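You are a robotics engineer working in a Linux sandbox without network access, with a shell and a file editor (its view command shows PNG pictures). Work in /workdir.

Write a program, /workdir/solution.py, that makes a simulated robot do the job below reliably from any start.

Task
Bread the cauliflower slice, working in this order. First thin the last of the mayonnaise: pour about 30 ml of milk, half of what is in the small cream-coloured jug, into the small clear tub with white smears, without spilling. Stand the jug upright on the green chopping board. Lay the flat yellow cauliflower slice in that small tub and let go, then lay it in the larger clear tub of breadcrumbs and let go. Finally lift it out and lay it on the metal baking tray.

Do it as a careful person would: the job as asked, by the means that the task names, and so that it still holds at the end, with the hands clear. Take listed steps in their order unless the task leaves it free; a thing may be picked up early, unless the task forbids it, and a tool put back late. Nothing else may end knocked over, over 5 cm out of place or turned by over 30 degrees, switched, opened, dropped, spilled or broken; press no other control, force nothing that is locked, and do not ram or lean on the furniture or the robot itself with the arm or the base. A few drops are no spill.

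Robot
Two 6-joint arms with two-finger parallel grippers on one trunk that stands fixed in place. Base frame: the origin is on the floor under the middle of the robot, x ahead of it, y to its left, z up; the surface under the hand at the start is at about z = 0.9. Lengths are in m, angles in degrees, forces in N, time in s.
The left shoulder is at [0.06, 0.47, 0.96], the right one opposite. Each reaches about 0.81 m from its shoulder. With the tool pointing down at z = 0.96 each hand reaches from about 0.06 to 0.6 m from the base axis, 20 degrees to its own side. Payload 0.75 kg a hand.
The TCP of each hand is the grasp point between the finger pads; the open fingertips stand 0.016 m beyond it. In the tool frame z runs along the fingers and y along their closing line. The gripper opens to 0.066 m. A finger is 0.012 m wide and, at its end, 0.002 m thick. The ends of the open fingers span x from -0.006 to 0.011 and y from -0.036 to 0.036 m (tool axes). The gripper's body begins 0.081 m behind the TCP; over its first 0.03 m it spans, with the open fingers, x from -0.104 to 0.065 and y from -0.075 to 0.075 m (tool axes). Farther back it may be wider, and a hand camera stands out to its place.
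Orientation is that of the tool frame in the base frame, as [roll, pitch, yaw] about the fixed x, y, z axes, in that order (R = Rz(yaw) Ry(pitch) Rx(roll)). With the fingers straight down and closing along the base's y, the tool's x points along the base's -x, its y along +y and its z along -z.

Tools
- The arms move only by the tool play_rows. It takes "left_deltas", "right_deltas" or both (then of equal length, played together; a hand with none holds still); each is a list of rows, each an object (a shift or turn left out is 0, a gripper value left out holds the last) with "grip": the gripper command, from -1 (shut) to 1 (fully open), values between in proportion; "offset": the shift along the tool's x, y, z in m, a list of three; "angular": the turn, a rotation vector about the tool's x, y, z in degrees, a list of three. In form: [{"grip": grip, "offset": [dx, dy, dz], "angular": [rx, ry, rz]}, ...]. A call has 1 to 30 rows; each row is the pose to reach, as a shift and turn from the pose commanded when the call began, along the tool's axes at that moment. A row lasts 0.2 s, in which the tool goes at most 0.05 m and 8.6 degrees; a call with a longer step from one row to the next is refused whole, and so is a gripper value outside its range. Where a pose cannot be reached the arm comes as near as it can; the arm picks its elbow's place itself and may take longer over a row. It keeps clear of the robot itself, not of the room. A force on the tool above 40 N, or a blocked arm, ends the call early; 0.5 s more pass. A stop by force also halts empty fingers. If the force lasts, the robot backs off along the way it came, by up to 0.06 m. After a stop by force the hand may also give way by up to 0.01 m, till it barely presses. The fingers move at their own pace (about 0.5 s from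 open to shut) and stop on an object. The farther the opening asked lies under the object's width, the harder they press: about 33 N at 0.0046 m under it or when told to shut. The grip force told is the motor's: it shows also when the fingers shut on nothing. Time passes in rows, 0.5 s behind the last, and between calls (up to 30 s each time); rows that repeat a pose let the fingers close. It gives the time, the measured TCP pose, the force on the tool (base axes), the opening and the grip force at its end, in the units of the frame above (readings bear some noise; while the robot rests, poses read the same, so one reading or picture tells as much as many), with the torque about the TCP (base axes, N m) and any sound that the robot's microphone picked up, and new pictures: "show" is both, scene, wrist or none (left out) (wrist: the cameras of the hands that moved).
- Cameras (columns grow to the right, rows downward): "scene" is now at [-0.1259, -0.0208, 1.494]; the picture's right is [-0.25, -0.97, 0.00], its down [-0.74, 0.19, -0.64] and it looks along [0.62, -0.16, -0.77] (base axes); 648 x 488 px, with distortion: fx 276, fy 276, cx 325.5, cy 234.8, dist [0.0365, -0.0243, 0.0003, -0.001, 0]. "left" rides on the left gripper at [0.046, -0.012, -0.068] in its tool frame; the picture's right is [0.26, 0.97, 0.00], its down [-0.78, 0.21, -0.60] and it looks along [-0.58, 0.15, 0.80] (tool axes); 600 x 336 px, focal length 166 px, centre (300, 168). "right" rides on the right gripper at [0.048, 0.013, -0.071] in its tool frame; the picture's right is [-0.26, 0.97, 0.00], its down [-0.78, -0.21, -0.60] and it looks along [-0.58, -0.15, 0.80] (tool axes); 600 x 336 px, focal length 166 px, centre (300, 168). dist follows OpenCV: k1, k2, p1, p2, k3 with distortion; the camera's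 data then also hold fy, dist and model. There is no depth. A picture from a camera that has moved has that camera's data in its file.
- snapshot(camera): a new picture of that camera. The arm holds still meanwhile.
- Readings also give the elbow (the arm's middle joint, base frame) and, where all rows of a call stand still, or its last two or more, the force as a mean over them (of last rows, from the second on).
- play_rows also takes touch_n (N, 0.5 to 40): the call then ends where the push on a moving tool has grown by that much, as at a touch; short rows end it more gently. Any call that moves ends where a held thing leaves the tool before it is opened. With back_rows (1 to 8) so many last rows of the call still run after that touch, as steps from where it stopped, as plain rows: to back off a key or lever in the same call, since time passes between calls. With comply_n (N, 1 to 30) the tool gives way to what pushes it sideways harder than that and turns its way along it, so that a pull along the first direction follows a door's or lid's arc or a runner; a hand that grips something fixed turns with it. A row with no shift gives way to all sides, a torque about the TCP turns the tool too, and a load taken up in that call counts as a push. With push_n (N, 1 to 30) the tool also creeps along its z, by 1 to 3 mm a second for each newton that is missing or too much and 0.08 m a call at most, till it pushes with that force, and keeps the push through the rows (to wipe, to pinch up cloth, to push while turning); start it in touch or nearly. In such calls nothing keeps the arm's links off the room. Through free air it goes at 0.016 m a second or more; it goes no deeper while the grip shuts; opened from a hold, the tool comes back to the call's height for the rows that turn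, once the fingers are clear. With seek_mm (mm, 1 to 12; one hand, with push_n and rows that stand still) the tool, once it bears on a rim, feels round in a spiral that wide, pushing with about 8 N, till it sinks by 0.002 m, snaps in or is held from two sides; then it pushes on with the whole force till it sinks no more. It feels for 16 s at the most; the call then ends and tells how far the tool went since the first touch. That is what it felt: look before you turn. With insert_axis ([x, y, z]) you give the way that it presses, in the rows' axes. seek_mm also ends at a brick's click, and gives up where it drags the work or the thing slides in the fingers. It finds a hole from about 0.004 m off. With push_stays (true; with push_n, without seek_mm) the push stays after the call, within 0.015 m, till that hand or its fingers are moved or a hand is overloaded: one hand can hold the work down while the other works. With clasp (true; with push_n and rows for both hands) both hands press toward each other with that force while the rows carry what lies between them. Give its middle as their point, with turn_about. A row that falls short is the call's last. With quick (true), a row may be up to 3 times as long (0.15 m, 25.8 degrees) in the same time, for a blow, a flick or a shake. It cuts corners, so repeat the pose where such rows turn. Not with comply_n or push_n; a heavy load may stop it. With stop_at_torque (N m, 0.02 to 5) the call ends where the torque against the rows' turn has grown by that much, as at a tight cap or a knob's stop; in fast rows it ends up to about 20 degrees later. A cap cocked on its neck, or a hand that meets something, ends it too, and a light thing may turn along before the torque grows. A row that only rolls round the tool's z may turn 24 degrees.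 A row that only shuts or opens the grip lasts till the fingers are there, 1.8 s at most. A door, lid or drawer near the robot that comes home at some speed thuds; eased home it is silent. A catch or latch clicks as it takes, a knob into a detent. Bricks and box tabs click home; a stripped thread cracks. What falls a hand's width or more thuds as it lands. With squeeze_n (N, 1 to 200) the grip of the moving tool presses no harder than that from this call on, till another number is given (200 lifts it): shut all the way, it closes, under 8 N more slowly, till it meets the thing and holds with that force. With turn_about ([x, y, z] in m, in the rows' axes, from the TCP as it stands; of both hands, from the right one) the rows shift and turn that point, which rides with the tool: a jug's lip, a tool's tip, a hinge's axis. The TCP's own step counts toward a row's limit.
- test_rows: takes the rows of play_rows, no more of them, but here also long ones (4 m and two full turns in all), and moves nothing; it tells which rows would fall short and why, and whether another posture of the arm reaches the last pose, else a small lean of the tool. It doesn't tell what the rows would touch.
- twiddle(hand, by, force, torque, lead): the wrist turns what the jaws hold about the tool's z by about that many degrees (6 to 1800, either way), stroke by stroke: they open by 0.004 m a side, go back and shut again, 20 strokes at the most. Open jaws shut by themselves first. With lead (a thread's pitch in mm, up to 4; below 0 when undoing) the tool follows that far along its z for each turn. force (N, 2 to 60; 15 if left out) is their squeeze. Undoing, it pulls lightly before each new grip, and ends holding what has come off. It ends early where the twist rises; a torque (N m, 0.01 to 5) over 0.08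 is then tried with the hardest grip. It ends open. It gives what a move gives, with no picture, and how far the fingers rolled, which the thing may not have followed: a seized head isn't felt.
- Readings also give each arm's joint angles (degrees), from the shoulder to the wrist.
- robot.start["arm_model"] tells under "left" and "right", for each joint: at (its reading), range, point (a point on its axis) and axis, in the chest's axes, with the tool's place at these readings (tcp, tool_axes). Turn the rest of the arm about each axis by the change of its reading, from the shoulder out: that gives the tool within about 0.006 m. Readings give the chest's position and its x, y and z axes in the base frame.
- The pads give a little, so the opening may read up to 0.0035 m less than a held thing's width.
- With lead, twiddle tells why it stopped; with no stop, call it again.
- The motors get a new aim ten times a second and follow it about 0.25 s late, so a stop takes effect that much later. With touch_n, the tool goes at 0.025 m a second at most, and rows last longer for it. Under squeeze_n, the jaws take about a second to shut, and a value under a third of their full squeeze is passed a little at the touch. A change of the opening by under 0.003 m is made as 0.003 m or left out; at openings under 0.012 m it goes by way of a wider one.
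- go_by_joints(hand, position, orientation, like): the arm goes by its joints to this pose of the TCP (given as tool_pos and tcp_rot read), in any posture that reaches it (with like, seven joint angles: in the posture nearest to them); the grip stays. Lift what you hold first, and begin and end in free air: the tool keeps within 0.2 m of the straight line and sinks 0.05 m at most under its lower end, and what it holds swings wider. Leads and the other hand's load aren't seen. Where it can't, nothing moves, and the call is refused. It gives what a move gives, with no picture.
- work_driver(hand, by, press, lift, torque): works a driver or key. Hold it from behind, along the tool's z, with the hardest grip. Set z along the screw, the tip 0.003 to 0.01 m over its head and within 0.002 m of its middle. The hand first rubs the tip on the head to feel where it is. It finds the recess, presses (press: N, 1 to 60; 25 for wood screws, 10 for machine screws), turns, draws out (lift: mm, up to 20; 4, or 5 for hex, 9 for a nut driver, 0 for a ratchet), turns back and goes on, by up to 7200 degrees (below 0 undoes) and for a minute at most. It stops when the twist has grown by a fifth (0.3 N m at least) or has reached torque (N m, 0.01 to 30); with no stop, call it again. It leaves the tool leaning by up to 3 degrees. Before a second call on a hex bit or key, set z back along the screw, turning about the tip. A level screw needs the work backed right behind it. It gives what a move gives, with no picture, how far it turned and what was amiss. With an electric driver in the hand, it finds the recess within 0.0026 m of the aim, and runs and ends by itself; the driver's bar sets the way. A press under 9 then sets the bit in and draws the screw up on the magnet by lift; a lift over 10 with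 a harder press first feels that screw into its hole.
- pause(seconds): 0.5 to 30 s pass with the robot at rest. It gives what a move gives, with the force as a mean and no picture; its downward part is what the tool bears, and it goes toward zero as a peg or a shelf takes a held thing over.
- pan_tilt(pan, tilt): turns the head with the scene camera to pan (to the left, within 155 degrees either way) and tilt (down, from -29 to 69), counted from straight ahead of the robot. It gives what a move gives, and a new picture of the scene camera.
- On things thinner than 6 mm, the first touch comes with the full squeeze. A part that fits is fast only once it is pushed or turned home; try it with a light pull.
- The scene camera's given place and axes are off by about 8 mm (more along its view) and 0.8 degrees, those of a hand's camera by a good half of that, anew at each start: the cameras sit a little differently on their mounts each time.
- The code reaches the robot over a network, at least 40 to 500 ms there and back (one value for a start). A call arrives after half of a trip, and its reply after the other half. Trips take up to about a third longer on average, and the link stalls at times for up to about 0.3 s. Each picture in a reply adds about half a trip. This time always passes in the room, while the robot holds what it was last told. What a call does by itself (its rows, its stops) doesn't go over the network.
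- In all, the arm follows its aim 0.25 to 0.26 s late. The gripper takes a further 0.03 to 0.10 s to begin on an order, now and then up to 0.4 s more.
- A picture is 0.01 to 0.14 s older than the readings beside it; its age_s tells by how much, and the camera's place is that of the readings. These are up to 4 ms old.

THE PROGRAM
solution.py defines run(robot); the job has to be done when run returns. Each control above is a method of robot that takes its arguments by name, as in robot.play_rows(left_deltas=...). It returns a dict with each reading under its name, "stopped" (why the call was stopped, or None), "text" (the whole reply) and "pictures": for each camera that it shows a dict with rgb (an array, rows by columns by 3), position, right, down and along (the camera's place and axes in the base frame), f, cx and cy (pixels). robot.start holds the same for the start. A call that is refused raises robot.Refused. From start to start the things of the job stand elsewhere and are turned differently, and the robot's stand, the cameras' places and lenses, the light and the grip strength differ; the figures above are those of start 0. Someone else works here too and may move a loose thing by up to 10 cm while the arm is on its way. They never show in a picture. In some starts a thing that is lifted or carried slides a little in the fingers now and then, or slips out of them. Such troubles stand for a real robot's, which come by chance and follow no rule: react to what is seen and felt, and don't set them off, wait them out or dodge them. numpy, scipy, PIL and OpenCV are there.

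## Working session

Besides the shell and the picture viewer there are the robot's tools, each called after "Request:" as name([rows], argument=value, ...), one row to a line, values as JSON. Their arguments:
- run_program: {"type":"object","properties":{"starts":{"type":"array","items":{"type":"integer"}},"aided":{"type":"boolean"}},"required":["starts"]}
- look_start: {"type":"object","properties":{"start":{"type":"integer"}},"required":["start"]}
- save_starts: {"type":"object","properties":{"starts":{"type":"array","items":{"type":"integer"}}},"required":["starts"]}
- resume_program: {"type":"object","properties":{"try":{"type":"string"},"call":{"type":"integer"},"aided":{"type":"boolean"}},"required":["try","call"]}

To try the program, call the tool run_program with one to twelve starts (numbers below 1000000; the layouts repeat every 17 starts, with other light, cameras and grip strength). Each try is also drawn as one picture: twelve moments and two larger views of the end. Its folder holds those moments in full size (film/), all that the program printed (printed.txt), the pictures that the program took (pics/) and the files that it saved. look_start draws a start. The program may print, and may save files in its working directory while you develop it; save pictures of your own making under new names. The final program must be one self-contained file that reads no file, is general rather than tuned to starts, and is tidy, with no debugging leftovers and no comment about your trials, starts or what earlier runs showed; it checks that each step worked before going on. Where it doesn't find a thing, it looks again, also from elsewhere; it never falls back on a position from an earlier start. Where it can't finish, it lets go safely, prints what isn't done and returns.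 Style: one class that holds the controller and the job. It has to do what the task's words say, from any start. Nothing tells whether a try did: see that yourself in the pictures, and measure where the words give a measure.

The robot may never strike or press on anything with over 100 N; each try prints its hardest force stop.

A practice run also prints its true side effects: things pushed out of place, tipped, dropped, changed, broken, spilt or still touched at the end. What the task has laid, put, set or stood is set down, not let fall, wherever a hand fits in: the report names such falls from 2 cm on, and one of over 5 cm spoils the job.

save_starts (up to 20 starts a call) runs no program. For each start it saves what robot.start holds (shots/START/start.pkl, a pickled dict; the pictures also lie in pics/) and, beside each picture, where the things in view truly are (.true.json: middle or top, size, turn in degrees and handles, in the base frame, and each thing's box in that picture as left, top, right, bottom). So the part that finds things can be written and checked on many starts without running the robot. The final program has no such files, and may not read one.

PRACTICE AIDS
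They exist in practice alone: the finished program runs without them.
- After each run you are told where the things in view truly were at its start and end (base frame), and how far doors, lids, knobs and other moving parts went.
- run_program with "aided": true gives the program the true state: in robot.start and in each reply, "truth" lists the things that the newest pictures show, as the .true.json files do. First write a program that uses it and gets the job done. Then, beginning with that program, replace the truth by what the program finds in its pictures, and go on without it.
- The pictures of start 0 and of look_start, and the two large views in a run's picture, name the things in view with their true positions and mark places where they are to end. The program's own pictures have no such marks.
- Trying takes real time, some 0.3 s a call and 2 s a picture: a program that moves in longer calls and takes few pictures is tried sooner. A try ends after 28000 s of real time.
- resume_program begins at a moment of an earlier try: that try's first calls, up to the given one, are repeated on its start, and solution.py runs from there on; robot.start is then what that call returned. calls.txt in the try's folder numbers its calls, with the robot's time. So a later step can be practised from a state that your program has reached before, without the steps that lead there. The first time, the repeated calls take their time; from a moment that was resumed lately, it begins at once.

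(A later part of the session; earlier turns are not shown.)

Request:
run_program(starts=[125,126,127,128,129,130,131,132,133,134,135,136])

```text
start 125: the program ran to its end; ended at 195 s after 121 calls; force stops 0; side effects: milk jug tipped; spilled 27 ml or g; milk jug is still touched; something was spilt; picture: runs/057_start125/film.png
truly, at the start (base frame, m): milk jug middle [0.518, -0.19, 0.95], turned 0.0 degrees; mayonnaise tub middle [0.353, -0.295, 0.92], turned 176.0 degrees; chopping board top [0.397, 0.147, 0.907], turned 65.0 degrees; narrow cauliflower slice middle [0.271, -0.118, 0.908], turned -70.0 degrees; mayo tub top [0.353, -0.295, 0.904], turned 176.0 degrees; crumb tub top [0.36, -0.551, 0.904], turned -121.0 degrees; tray top [0.67, -0.4, 0.904], turned -90.0 degrees; crumb tub middle [0.36, -0.551, 0.926], turned -121.0 degrees; kitchen scale tare button middle [0.534, 0.705, 0.919], slid to -0.0 (shut 0.0, open 0.002); baking tray middle [0.67, -0.4, 0.909], turned -90.0 degrees; chopping board middle [0.397, 0.147, 0.903], turned 65.0 degrees; top right drawer unit drawer middle [0.458, -0.55, 0.781], slid to 0.0 (shut 0.0, open 0.475)
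truly, at the end (base frame, m): milk jug middle [0.397, -0.114, 1.082], turned 79.0 degrees; mayonnaise tub middle [0.353, -0.295, 0.92], turned 176.0 degrees; chopping board top [0.397, 0.147, 0.907], turned 65.0 degrees; narrow cauliflower slice middle [0.271, -0.118, 0.908], turned -70.0 degrees; mayo tub top [0.353, -0.295, 0.904], turned 176.0 degrees; tray top [0.67, -0.4, 0.904], turned -90.0 degrees; chopping board middle [0.397, 0.147, 0.903], turned 65.0 degrees; kitchen scale tare button middle [0.534, 0.705, 0.919], slid to -0.0 (shut 0.0, open 0.002); herb jar lid middle [0.73, -0.1, 1.028], turned -90.0 degrees; herb jar middle [0.73, -0.1, 0.967], turned -90.0 degrees; top left drawer unit drawer middle [0.458, 0.7, 0.78], slid to 0.0 (shut 0.0, open 0.475); baking tray middle [0.67, -0.4, 0.909], turned -90.0 degrees; crumb tub middle [0.36, -0.551, 0.926], turned -121.0 degrees
truly, parts that move: kitchen scale tare button slides from 0 (shut) to 2 (open) mm: -0 at the start, -0 to -0 on the way, -0 at the end; top right drawer unit drawer slides from 0 (shut) to 475 (open) mm: 0 at the start, 0 to 0 on the way, 0 at the end; top left drawer unit drawer slides from 0 (shut) to 475 (open) mm: 0 at the start, 0 to 0 on the way, 0 at the end; second right drawer unit drawer slides from 0 (shut) to 475 (open) mm: 0 at the start, 0 to 0 on the way, 0 at the end
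None
None 75.82465944102539
119.02059816337835

start 126: the program ran to its end; ended at 178 s after 118 calls; force stops 0; side effects: milk jug tipped; spilled 29 ml or g; milk jug is still touched; something was spilt; picture: runs/057_start126/film.png
truly, at the start (base frame, m): milk jug middle [0.568, -0.14, 0.95], turned 0.0 degrees; mayonnaise tub middle [0.376, -0.294, 0.92], turned 179.0 degrees; chopping board top [0.441, 0.23, 0.907], turned 162.0 degrees; narrow cauliflower slice middle [0.36, -0.097, 0.908], turned 66.0 degrees; mayo tub top [0.376, -0.294, 0.904], turned 179.0 degrees; crumb tub top [0.381, -0.521, 0.904], turned 9.0 degrees; tray top [0.72, -0.35, 0.904], turned -90.0 degrees; crumb tub middle [0.381, -0.521, 0.926], turned 9.0 degrees; chopping board middle [0.441, 0.23, 0.903], turned 162.0 degrees
truly, at the end (base frame, m): milk jug middle [0.416, -0.113, 1.085], turned 79.0 degrees; mayonnaise tub middle [0.376, -0.294, 0.92], turned 179.0 degrees; chopping board top [0.441, 0.23, 0.907], turned 162.0 degrees; narrow cauliflower slice middle [0.36, -0.097, 0.908], turned 66.0 degrees; mayo tub top [0.376, -0.294, 0.904], turned 179.0 degrees; tray top [0.72, -0.35, 0.904], turned -90.0 degrees; chopping board middle [0.441, 0.23, 0.903], turned 162.0 degrees; herb jar lid middle [0.78, -0.05, 1.028], turned -90.0 degrees; crumb tub middle [0.381, -0.521, 0.926], turned 9.0 degrees; herb jar middle [0.78, -0.05, 0.967], turned -90.0 degrees; baking tray middle [0.72, -0.35, 0.909], turned -90.0 degrees
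truly, parts that move: top right drawer unit drawer slides from 0 (shut) to 475 (open) mm: 0 at the start, 0 to 0 on the way, 0 at the end; second right drawer unit drawer slides from 0 (shut) to 475 (open) mm: 0 at the start, 0 to 0 on the way, 0 at the end
None
None 75.32890310058393
119.17514702662037

start 127: the program ran to its end; ended at 161 s after 112 calls; force stops 0; side effects: milk jug tipped; spilled 29 ml or g; milk jug is still touched; something was spilt; picture: runs/057_start127/film.png
truly, at the start (base frame, m): milk jug middle [0.568, -0.09, 0.95], turned 0.0 degrees; mayonnaise tub middle [0.496, -0.221, 0.92], turned -180.0 degrees; chopping board top [0.438, 0.248, 0.907], turned -155.0 degrees; narrow cauliflower slice middle [0.33, -0.052, 0.908], turned -93.0 degrees; mayo tub top [0.496, -0.221, 0.904], turned -180.0 degrees; crumb tub top [0.402, -0.524, 0.904], turned -94.0 degrees; tray top [0.72, -0.3, 0.904], turned -90.0 degrees; crumb tub middle [0.402, -0.524, 0.926], turned -94.0 degrees; chopping board middle [0.438, 0.248, 0.903], turned -155.0 degrees
truly, at the end (base frame, m): milk jug middle [0.534, -0.041, 1.085], turned 84.0 degrees; mayonnaise tub middle [0.496, -0.221, 0.92], turned -180.0 degrees; chopping board top [0.438, 0.248, 0.907], turned -155.0 degrees; narrow cauliflower slice middle [0.33, -0.052, 0.908], turned -93.0 degrees; mayo tub top [0.496, -0.221, 0.904], turned -180.0 degrees; crumb tub top [0.402, -0.524, 0.904], turned -94.0 degrees; tray top [0.72, -0.3, 0.904], turned -90.0 degrees; herb jar lid middle [0.78, 0.0, 1.028], turned -90.0 degrees; herb jar middle [0.78, 0.0, 0.967], turned -90.0 degrees; chopping board middle [0.438, 0.248, 0.903], turned -155.0 degrees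; baking tray middle [0.72, -0.3, 0.909], turned -90.0 degrees; topping canister lid middle [0.877, 0.028, 1.011], turned -70.0 degrees; grated topping canister middle [0.877, 0.028, 0.956], turned -70.0 degrees
truly, parts that move: top right drawer unit drawer slides from 0 (shut) to 475 (open) mm: 0 at the start, 0 to 0 on the way, 0 at the end; second right drawer unit drawer slides from 0 (shut) to 475 (open) mm: 0 at the start, 0 to 0 on the way, 0 at the end
None
None 76.05394728013607
119.40259238356178

start 128: the program ran to its end; ended at 180 s after 101 calls; force stops 0; side effects: milk jug tipped; spilled 32 ml or g; milk jug is still touched; something was spilt; picture: runs/057_start128/film.png
truly, at the start (base frame, m): milk jug middle [0.518, -0.14, 0.95], turned 0.0 degrees; mayonnaise tub middle [0.424, -0.279, 0.92], turned 173.0 degrees; chopping board top [0.488, 0.159, 0.907], turned 2.0 degrees; narrow cauliflower slice middle [0.283, -0.084, 0.908], turned -25.0 degrees; mayo tub top [0.424, -0.279, 0.904], turned 173.0 degrees; crumb tub top [0.332, -0.525, 0.904], turned 173.0 degrees; tray top [0.67, -0.35, 0.904], turned -90.0 degrees; crumb tub middle [0.332, -0.525, 0.926], turned 173.0 degrees; top right drawer unit drawer middle [0.459, -0.5, 0.781], slid to 0.0 (shut 0.0, open 0.475); baking tray middle [0.67, -0.35, 0.909], turned -90.0 degrees; chopping board middle [0.488, 0.159, 0.903], turned 2.0 degrees
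truly, at the end (base frame, m): milk jug middle [0.458, -0.097, 1.088], turned 80.0 degrees; mayonnaise tub middle [0.424, -0.279, 0.92], turned 173.0 degrees; chopping board top [0.488, 0.159, 0.907], turned 2.0 degrees; narrow cauliflower slice middle [0.283, -0.084, 0.908], turned -25.0 degrees; mayo tub top [0.424, -0.279, 0.904], turned 173.0 degrees; crumb tub top [0.332, -0.525, 0.904], turned 173.0 degrees; tray top [0.67, -0.35, 0.904], turned -90.0 degrees; herb jar lid middle [0.73, -0.05, 1.028], turned -90.0 degrees; chopping board middle [0.488, 0.159, 0.903], turned 2.0 degrees; herb jar middle [0.73, -0.05, 0.967], turned -90.0 degrees; baking tray middle [0.67, -0.35, 0.909], turned -90.0 degrees; kitchen scale tare button middle [0.534, 0.755, 0.919], slid to -0.0 (shut 0.0, open 0.002); topping canister lid middle [0.827, -0.021, 1.011], turned -70.0 degrees; grated topping canister middle [0.827, -0.021, 0.956], turned -70.0 degrees; crumb tub middle [0.332, -0.525, 0.926], turned 173.0 degrees
truly, parts that move: top right drawer unit drawer slides from 0 (shut) to 475 (open) mm: 0 at the start, 0 to 0 on the way, 0 at the end; kitchen scale tare button slides from 0 (shut) to 2 (open) mm: -0 at the start, -0 to -0 on the way, -0 at the end; second right drawer unit drawer slides from 0 (shut) to 475 (open) mm: 0 at the start, 0 to 0 on the way, 0 at the end
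None
None 74.50833760119264
119.22080802224338

start 129: the program ran to its end; ended at 250 s after 144 calls; force stops 0; side effects: milk jug tipped; spilled 32 ml or g; milk jug is still touched; something was spilt; picture: runs/057_start129/film.png
truly, at the start (base frame, m): milk jug middle [0.518, -0.09, 0.95], turned 0.0 degrees; mayonnaise tub middle [0.313, -0.229, 0.92], turned 95.0 degrees; chopping board top [0.466, 0.17, 0.907], turned 6.0 degrees; narrow cauliflower slice middle [0.344, -0.036, 0.908], turned 127.0 degrees; mayo tub top [0.313, -0.229, 0.904], turned 95.0 degrees; crumb tub top [0.329, -0.487, 0.904], turned 114.0 degrees; tray top [0.67, -0.3, 0.904], turned -90.0 degrees; crumb tub middle [0.329, -0.487, 0.926], turned 114.0 degrees; top right drawer unit drawer middle [0.459, -0.45, 0.781], slid to 0.0 (shut 0.0, open 0.475); baking tray middle [0.67, -0.3, 0.909], turned -90.0 degrees; chopping board middle [0.466, 0.17, 0.903], turned 6.0 degrees
truly, at the end (base frame, m): milk jug middle [0.348, -0.051, 1.086], turned 81.0 degrees; mayonnaise tub middle [0.313, -0.229, 0.92], turned 95.0 degrees; chopping board top [0.466, 0.17, 0.907], turned 6.0 degrees; narrow cauliflower slice middle [0.344, -0.036, 0.908], turned 127.0 degrees; mayo tub top [0.313, -0.229, 0.904], turned 95.0 degrees; tray top [0.67, -0.3, 0.904], turned -90.0 degrees; chopping board middle [0.466, 0.17, 0.903], turned 6.0 degrees; herb jar lid middle [0.73, 0.0, 1.028], turned -90.0 degrees; herb jar middle [0.73, 0.0, 0.967], turned -90.0 degrees; crumb tub middle [0.329, -0.487, 0.926], turned 114.0 degrees
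truly, parts that move: top right drawer unit drawer slides from 0 (shut) to 475 (open) mm: 0 at the start, 0 to 0 on the way, 0 at the end; second right drawer unit drawer slides from 0 (shut) to 475 (open) mm: 0 at the start, 0 to 0 on the way, 0 at the end
None
None 75.33143178911138
119.20156228217806

start 130: the program ran to its end; ended at 171 s after 109 calls; force stops 0; side effects: milk jug tipped; spilled 31 ml or g; milk jug is still touched; something was spilt; picture: runs/057_start130/film.png
truly, at the start (base frame, m): milk jug middle [0.518, -0.04, 0.95], turned 0.0 degrees; mayonnaise tub middle [0.42, -0.17, 0.92], turned -90.0 degrees; chopping board top [0.378, 0.273, 0.907], turned 10.0 degrees; narrow cauliflower slice middle [0.375, -0.038, 0.908], turned -171.0 degrees; mayo tub top [0.42, -0.17, 0.904], turned -90.0 degrees; crumb tub top [0.333, -0.421, 0.904], turned -2.0 degrees; tray top [0.67, -0.25, 0.904], turned -90.0 degrees; crumb tub middle [0.333, -0.421, 0.926], turned -2.0 degrees; chopping board middle [0.378, 0.273, 0.903], turned 10.0 degrees; top right drawer unit drawer middle [0.459, -0.4, 0.781], slid to 0.0 (shut 0.0, open 0.475)
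truly, at the end (base frame, m): milk jug middle [0.454, 0.009, 1.085], turned 86.0 degrees; mayonnaise tub middle [0.42, -0.17, 0.92], turned -90.0 degrees; chopping board top [0.378, 0.273, 0.907], turned 10.0 degrees; narrow cauliflower slice middle [0.375, -0.038, 0.908], turned -171.0 degrees; mayo tub top [0.42, -0.17, 0.904], turned -90.0 degrees; crumb tub top [0.333, -0.421, 0.904], turned -2.0 degrees; tray top [0.67, -0.25, 0.904], turned -90.0 degrees; herb jar lid middle [0.73, 0.05, 1.028], turned -90.0 degrees; chopping board middle [0.378, 0.273, 0.903], turned 10.0 degrees; herb jar middle [0.73, 0.05, 0.967], turned -90.0 degrees; baking tray middle [0.67, -0.25, 0.909], turned -90.0 degrees; topping canister lid middle [0.827, 0.079, 1.011], turned -70.0 degrees; grated topping canister middle [0.827, 0.079, 0.956], turned -70.0 degrees; kitchen scale tare button middle [0.534, 0.855, 0.919], slid to -0.0 (shut 0.0, open 0.002); crumb tub middle [0.333, -0.421, 0.926], turned -2.0 degrees
truly, parts that move: top right drawer unit drawer slides from 0 (shut) to 475 (open) mm: 0 at the start, 0 to 0 on the way, 0 at the end; kitchen scale tare button slides from 0 (shut) to 2 (open) mm: -0 at the start, -0 to -0 on the way, -0 at the end; second right drawer unit drawer slides from 0 (shut) to 475 (open) mm: 0 at the start, 0 to 0 on the way, 0 at the end
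None
None 75.99456278148315
119.71596529097526

start 131: the program ran to its end; ended at 178 s after 126 calls; force stops 0; side effects: milk jug tipped; spilled 33 ml or g; milk jug is still touched; something was spilt; picture: runs/057_start131/film.png
truly, at the start (base frame, m): milk jug middle [0.518, -0.14, 0.95], turned 0.0 degrees; mayonnaise tub middle [0.419, -0.282, 0.92], turned -179.0 degrees; chopping board top [0.358, 0.176, 0.907], turned 154.0 degrees; narrow cauliflower slice middle [0.338, -0.126, 0.908], turned -91.0 degrees; mayo tub top [0.419, -0.282, 0.904], turned -179.0 degrees; crumb tub top [0.322, -0.57, 0.904], turned 92.0 degrees; tray top [0.67, -0.35, 0.904], turned -90.0 degrees; crumb tub middle [0.322, -0.57, 0.926], turned 92.0 degrees; chopping board middle [0.358, 0.176, 0.903], turned 154.0 degrees; top right drawer unit drawer middle [0.459, -0.5, 0.781], slid to 0.0 (shut 0.0, open 0.475); kitchen scale tare button middle [0.534, 0.755, 0.919], slid to -0.0 (shut 0.0, open 0.002)
truly, at the end (base frame, m): milk jug middle [0.455, -0.102, 1.085], turned 79.0 degrees; mayonnaise tub middle [0.419, -0.282, 0.92], turned -179.0 degrees; chopping board top [0.358, 0.176, 0.907], turned 154.0 degrees; narrow cauliflower slice middle [0.338, -0.126, 0.908], turned -91.0 degrees; mayo tub top [0.419, -0.282, 0.904], turned -179.0 degrees; crumb tub top [0.322, -0.57, 0.904], turned 92.0 degrees; tray top [0.67, -0.35, 0.904], turned -90.0 degrees; herb jar lid middle [0.73, -0.05, 1.028], turned -90.0 degrees; herb jar middle [0.73, -0.05, 0.967], turned -90.0 degrees; chopping board middle [0.358, 0.176, 0.903], turned 154.0 degrees; baking tray middle [0.67, -0.35, 0.909], turned -90.0 degrees; kitchen scale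 tare button middle [0.534, 0.755, 0.919], slid to -0.0 (shut 0.0, open 0.002); topping canister lid middle [0.827, -0.021, 1.011], turned -70.0 degrees; grated topping canister middle [0.827, -0.021, 0.956], turned -70.0 degrees
truly, parts that move: top right drawer unit drawer slides from 0 (shut) to 475 (open) mm: 0 at the start, 0 to 0 on the way, 0 at the end; kitchen scale tare button slides from 0 (shut) to 2 (open) mm: -0 at the start, -0 to -0 on the way, -0 at the end; second right drawer unit drawer slides from 0 (shut) to 475 (open) mm: 0 at the start, 0 to 0 on the way, 0 at the end
None
None 74.55143913565043
119.1323025530891

start 132: the program ran to its end; ended at 163 s after 108 calls; force stops 0; side effects: milk jug tipped; spilled 31 ml or g; milk jug is still touched; something was spilt; picture: runs/057_start132/film.png
truly, at the start (base frame, m): milk jug middle [0.518, -0.04, 0.95], turned 0.0 degrees; mayonnaise tub middle [0.405, -0.182, 0.92], turned -4.0 degrees; chopping board top [0.358, 0.309, 0.907], turned -176.0 degrees; narrow cauliflower slice middle [0.39, -0.009, 0.908], turned -106.0 degrees; mayo tub top [0.405, -0.182, 0.904], turned -4.0 degrees; crumb tub top [0.342, -0.428, 0.904], turned 54.0 degrees; tray top [0.67, -0.25, 0.904], turned -90.0 degrees; crumb tub middle [0.342, -0.428, 0.926], turned 54.0 degrees; chopping board middle [0.358, 0.309, 0.903], turned -176.0 degrees; top right drawer unit drawer middle [0.459, -0.4, 0.781], slid to 0.0 (shut 0.0, open 0.475); baking tray middle [0.67, -0.25, 0.909], turned -90.0 degrees
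truly, at the end (base frame, m): milk jug middle [0.438, -0.001, 1.091], turned 85.0 degrees; mayonnaise tub middle [0.405, -0.182, 0.92], turned -4.0 degrees; chopping board top [0.358, 0.309, 0.907], turned -176.0 degrees; narrow cauliflower slice middle [0.39, -0.009, 0.908], turned -106.0 degrees; mayo tub top [0.405, -0.182, 0.904], turned -4.0 degrees; crumb tub top [0.342, -0.428, 0.904], turned 54.0 degrees; tray top [0.67, -0.25, 0.904], turned -90.0 degrees; herb jar lid middle [0.73, 0.05, 1.028], turned -90.0 degrees; herb jar middle [0.73, 0.05, 0.967], turned -90.0 degrees; chopping board middle [0.358, 0.309, 0.903], turned -176.0 degrees; baking tray middle [0.67, -0.25, 0.909], turned -90.0 degrees; topping canister lid middle [0.827, 0.079, 1.011], turned -70.0 degrees; crumb tub middle [0.342, -0.428, 0.926], turned 54.0 degrees
truly, parts that move: top right drawer unit drawer slides from 0 (shut) to 475 (open) mm: 0 at the start, 0 to 0 on the way, 0 at the end; kitchen scale tare button slides from 0 (shut) to 2 (open) mm: -0 at the start, -0 to -0 on the way, -0 at the end; second right drawer unit drawer slides from 0 (shut) to 475 (open) mm: 0 at the start, 0 to 0 on the way, 0 at the end
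None
None 75.18423282444408
119.4627732765501

start 133: the program ran to its end; ended at 181 s after 108 calls; force stops 0; side effects: milk jug tipped; spilled 31 ml or g; milk jug is still touched; something was spilt; picture: runs/057_start133/film.png
truly, at the start (base frame, m): milk jug middle [0.518, -0.04, 0.95], turned 0.0 degrees; mayonnaise tub middle [0.42, -0.17, 0.92], turned -90.0 degrees; chopping board top [0.464, 0.231, 0.907], turned 8.0 degrees; narrow cauliflower slice middle [0.311, -0.012, 0.908], turned -153.0 degrees; mayo tub top [0.42, -0.17, 0.904], turned -90.0 degrees; crumb tub top [0.35, -0.386, 0.904], turned -74.0 degrees; tray top [0.67, -0.25, 0.904], turned -90.0 degrees; crumb tub middle [0.35, -0.386, 0.926], turned -74.0 degrees; chopping board middle [0.464, 0.231, 0.903], turned 8.0 degrees; top right drawer unit drawer middle [0.459, -0.4, 0.781], slid to 0.0 (shut 0.0, open 0.475)
truly, at the end (base frame, m): milk jug middle [0.455, 0.007, 1.083], turned 87.0 degrees; mayonnaise tub middle [0.42, -0.17, 0.92], turned -90.0 degrees; chopping board top [0.464, 0.231, 0.907], turned 8.0 degrees; narrow cauliflower slice middle [0.311, -0.012, 0.908], turned -153.0 degrees; mayo tub top [0.42, -0.17, 0.904], turned -90.0 degrees; crumb tub top [0.35, -0.386, 0.904], turned -74.0 degrees; tray top [0.67, -0.25, 0.904], turned -90.0 degrees; chopping board middle [0.464, 0.231, 0.903], turned 8.0 degrees; herb jar lid middle [0.73, 0.05, 1.028], turned -90.0 degrees; herb jar middle [0.73, 0.05, 0.967], turned -90.0 degrees; baking tray middle [0.67, -0.25, 0.909], turned -90.0 degrees; crumb tub middle [0.35, -0.386, 0.926], turned -74.0 degrees; topping canister lid middle [0.827, 0.078, 1.011], turned -70.0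 degrees; grated topping canister middle [0.827, 0.078, 0.956], turned -70.0 degrees
truly, parts that move: top right drawer unit drawer slides from 0 (shut) to 475 (open) mm: 0 at the start, 0 to 0 on the way, 0 at the end; kitchen scale tare button slides from 0 (shut) to 2 (open) mm: -0 at the start, -0 to -0 on the way, -0 at the end; second right drawer unit drawer slides from 0 (shut) to 475 (open) mm: 0 at the start, 0 to 0 on the way, 0 at the end
None
None 74.85333178903062
119.62597624138176

start 134: the program ran to its end; ended at 180 s after 97 calls; force stops 0; side effects: milk jug tipped; spilled 30 ml or g; milk jug is still touched; something was spilt; picture: runs/057_start134/film.png
truly, at the start (base frame, m): milk jug middle [0.518, -0.04, 0.95], turned 0.0 degrees; mayonnaise tub middle [0.421, -0.179, 0.92], turned 171.0 degrees; chopping board top [0.373, 0.325, 0.907], turned -164.0 degrees; narrow cauliflower slice middle [0.283, 0.017, 0.908], turned 148.0 degrees; mayo tub top [0.421, -0.179, 0.904], turned 171.0 degrees; crumb tub top [0.373, -0.466, 0.904], turned 91.0 degrees; tray top [0.67, -0.25, 0.904], turned -90.0 degrees; chopping board middle [0.373, 0.325, 0.903], turned -164.0 degrees; crumb tub middle [0.373, -0.466, 0.926], turned 91.0 degrees; baking tray middle [0.67, -0.25, 0.909], turned -90.0 degrees
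truly, at the end (base frame, m): milk jug middle [0.453, 0.002, 1.086], turned 86.0 degrees; mayonnaise tub middle [0.421, -0.179, 0.92], turned 171.0 degrees; chopping board top [0.373, 0.325, 0.907], turned -164.0 degrees; narrow cauliflower slice middle [0.283, 0.017, 0.908], turned 148.0 degrees; mayo tub top [0.421, -0.179, 0.904], turned 171.0 degrees; crumb tub top [0.373, -0.466, 0.904], turned 91.0 degrees; tray top [0.67, -0.25, 0.904], turned -90.0 degrees; herb jar lid middle [0.73, 0.05, 1.028], turned -90.0 degrees; herb jar middle [0.73, 0.05, 0.967], turned -90.0 degrees; chopping board middle [0.373, 0.325, 0.903], turned -164.0 degrees; baking tray middle [0.67, -0.25, 0.909], turned -90.0 degrees; topping canister lid middle [0.827, 0.079, 1.011], turned -70.0 degrees; grated topping canister middle [0.827, 0.079, 0.956], turned -70.0 degrees; kitchen scale tare button middle [0.534, 0.855, 0.919], slid to -0.0 (shut 0.0, open 0.002)
truly, parts that move: kitchen scale tare button slides from 0 (shut) to 2 (open) mm: -0 at the start, -0 to -0 on the way, -0 at the end; top right drawer unit drawer slides from 0 (shut) to 475 (open) mm: 0 at the start, 0 to 0 on the way, 0 at the end; second right drawer unit drawer slides from 0 (shut) to 475 (open) mm: 0 at the start, 0 to 0 on the way, 0 at the end
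None
None 74.54690351902005
119.4600614113158

start 135: the program ran to its end; ended at 168 s after 121 calls; force stops 0; side effects: milk jug tipped; spilled 27 ml or g; milk jug is still touched; something was spilt; picture: runs/057_start135/film.png
truly, at the start (base frame, m): milk jug middle [0.518, -0.09, 0.95], turned 0.0 degrees; mayonnaise tub middle [0.376, -0.236, 0.92], turned -10.0 degrees; chopping board top [0.403, 0.25, 0.907], turned 99.0 degrees; narrow cauliflower slice middle [0.388, -0.055, 0.908], turned -74.0 degrees; mayo tub top [0.376, -0.236, 0.904], turned -10.0 degrees; crumb tub top [0.354, -0.568, 0.904], turned -91.0 degrees; tray top [0.67, -0.3, 0.904], turned -90.0 degrees; chopping board middle [0.403, 0.25, 0.903], turned 99.0 degrees; crumb tub middle [0.354, -0.568, 0.926], turned -91.0 degrees
truly, at the end (base frame, m): milk jug middle [0.412, -0.056, 1.091], turned 84.0 degrees; mayonnaise tub middle [0.376, -0.236, 0.92], turned -10.0 degrees; chopping board top [0.403, 0.25, 0.907], turned 99.0 degrees; narrow cauliflower slice middle [0.388, -0.055, 0.908], turned -74.0 degrees; mayo tub top [0.376, -0.236, 0.904], turned -10.0 degrees; crumb tub top [0.354, -0.568, 0.904], turned -91.0 degrees; tray top [0.67, -0.3, 0.904], turned -90.0 degrees; chopping board middle [0.403, 0.25, 0.903], turned 99.0 degrees; herb jar lid middle [0.73, 0.0, 1.028], turned -90.0 degrees; herb jar middle [0.73, 0.0, 0.967], turned -90.0 degrees; baking tray middle [0.67, -0.3, 0.909], turned -90.0 degrees
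truly, parts that move: top right drawer unit drawer slides from 0 (shut) to 475 (open) mm: 0 at the start, 0 to 0 on the way, 0 at the end; second right drawer unit drawer slides from 0 (shut) to 475 (open) mm: 0 at the start, 0 to 0 on the way, 0 at the end
None
None 75.60564574718568
119.22214201997275

start 136: the program ran to its end; ended at 155 s after 99 calls; force stops 0; side effects: milk jug tipped; spilled 32 ml or g; milk jug is still touched; something was spilt; picture: runs/057_start136/film.png
truly, at the start (base frame, m): milk jug middle [0.518, -0.04, 0.95], turned 0.0 degrees; mayonnaise tub middle [0.42, -0.17, 0.92], turned -90.0 degrees; chopping board top [0.388, 0.211, 0.907], turned 16.0 degrees; narrow cauliflower slice middle [0.3, -0.01, 0.908], turned 67.0 degrees; mayo tub top [0.42, -0.17, 0.904], turned -90.0 degrees; crumb tub top [0.336, -0.48, 0.904], turned -87.0 degrees; tray top [0.67, -0.25, 0.904], turned -90.0 degrees; crumb tub middle [0.336, -0.48, 0.926], turned -87.0 degrees; chopping board middle [0.388, 0.211, 0.903], turned 16.0 degrees; top right drawer unit drawer middle [0.459, -0.4, 0.781], slid to 0.0 (shut 0.0, open 0.475)
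truly, at the end (base frame, m): milk jug middle [0.456, 0.01, 1.089], turned 83.0 degrees; mayonnaise tub middle [0.42, -0.17, 0.92], turned -90.0 degrees; chopping board top [0.388, 0.211, 0.907], turned 16.0 degrees; narrow cauliflower slice middle [0.3, -0.01, 0.908], turned 67.0 degrees; mayo tub top [0.42, -0.17, 0.904], turned -90.0 degrees; crumb tub top [0.336, -0.48, 0.904], turned -87.0 degrees; tray top [0.67, -0.25, 0.904], turned -90.0 degrees; chopping board middle [0.388, 0.211, 0.903], turned 16.0 degrees; herb jar lid middle [0.73, 0.05, 1.028], turned -90.0 degrees; herb jar middle [0.73, 0.05, 0.967], turned -90.0 degrees; baking tray middle [0.67, -0.25, 0.909], turned -90.0 degrees; topping canister lid middle [0.827, 0.079, 1.011], turned -70.0 degrees; grated topping canister middle [0.827, 0.079, 0.956], turned -70.0 degrees
truly, parts that move: top right drawer unit drawer slides from 0 (shut) to 475 (open) mm: 0 at the start, 0 to 0 on the way, 0 at the end; second right drawer unit drawer slides from 0 (shut) to 475 (open) mm: 0 at the start, 0 to 0 on the way, 0 at the end
None
None 74.27122248401572
119.23906825067543
```

```bash
cd /workdir && cp final_b.py solution.py && cmp solution.py final_b.py && python -m py_compile solution.py && tail -4 solution.py
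```

```text
def run(robot):
    Cook(robot).work()
```

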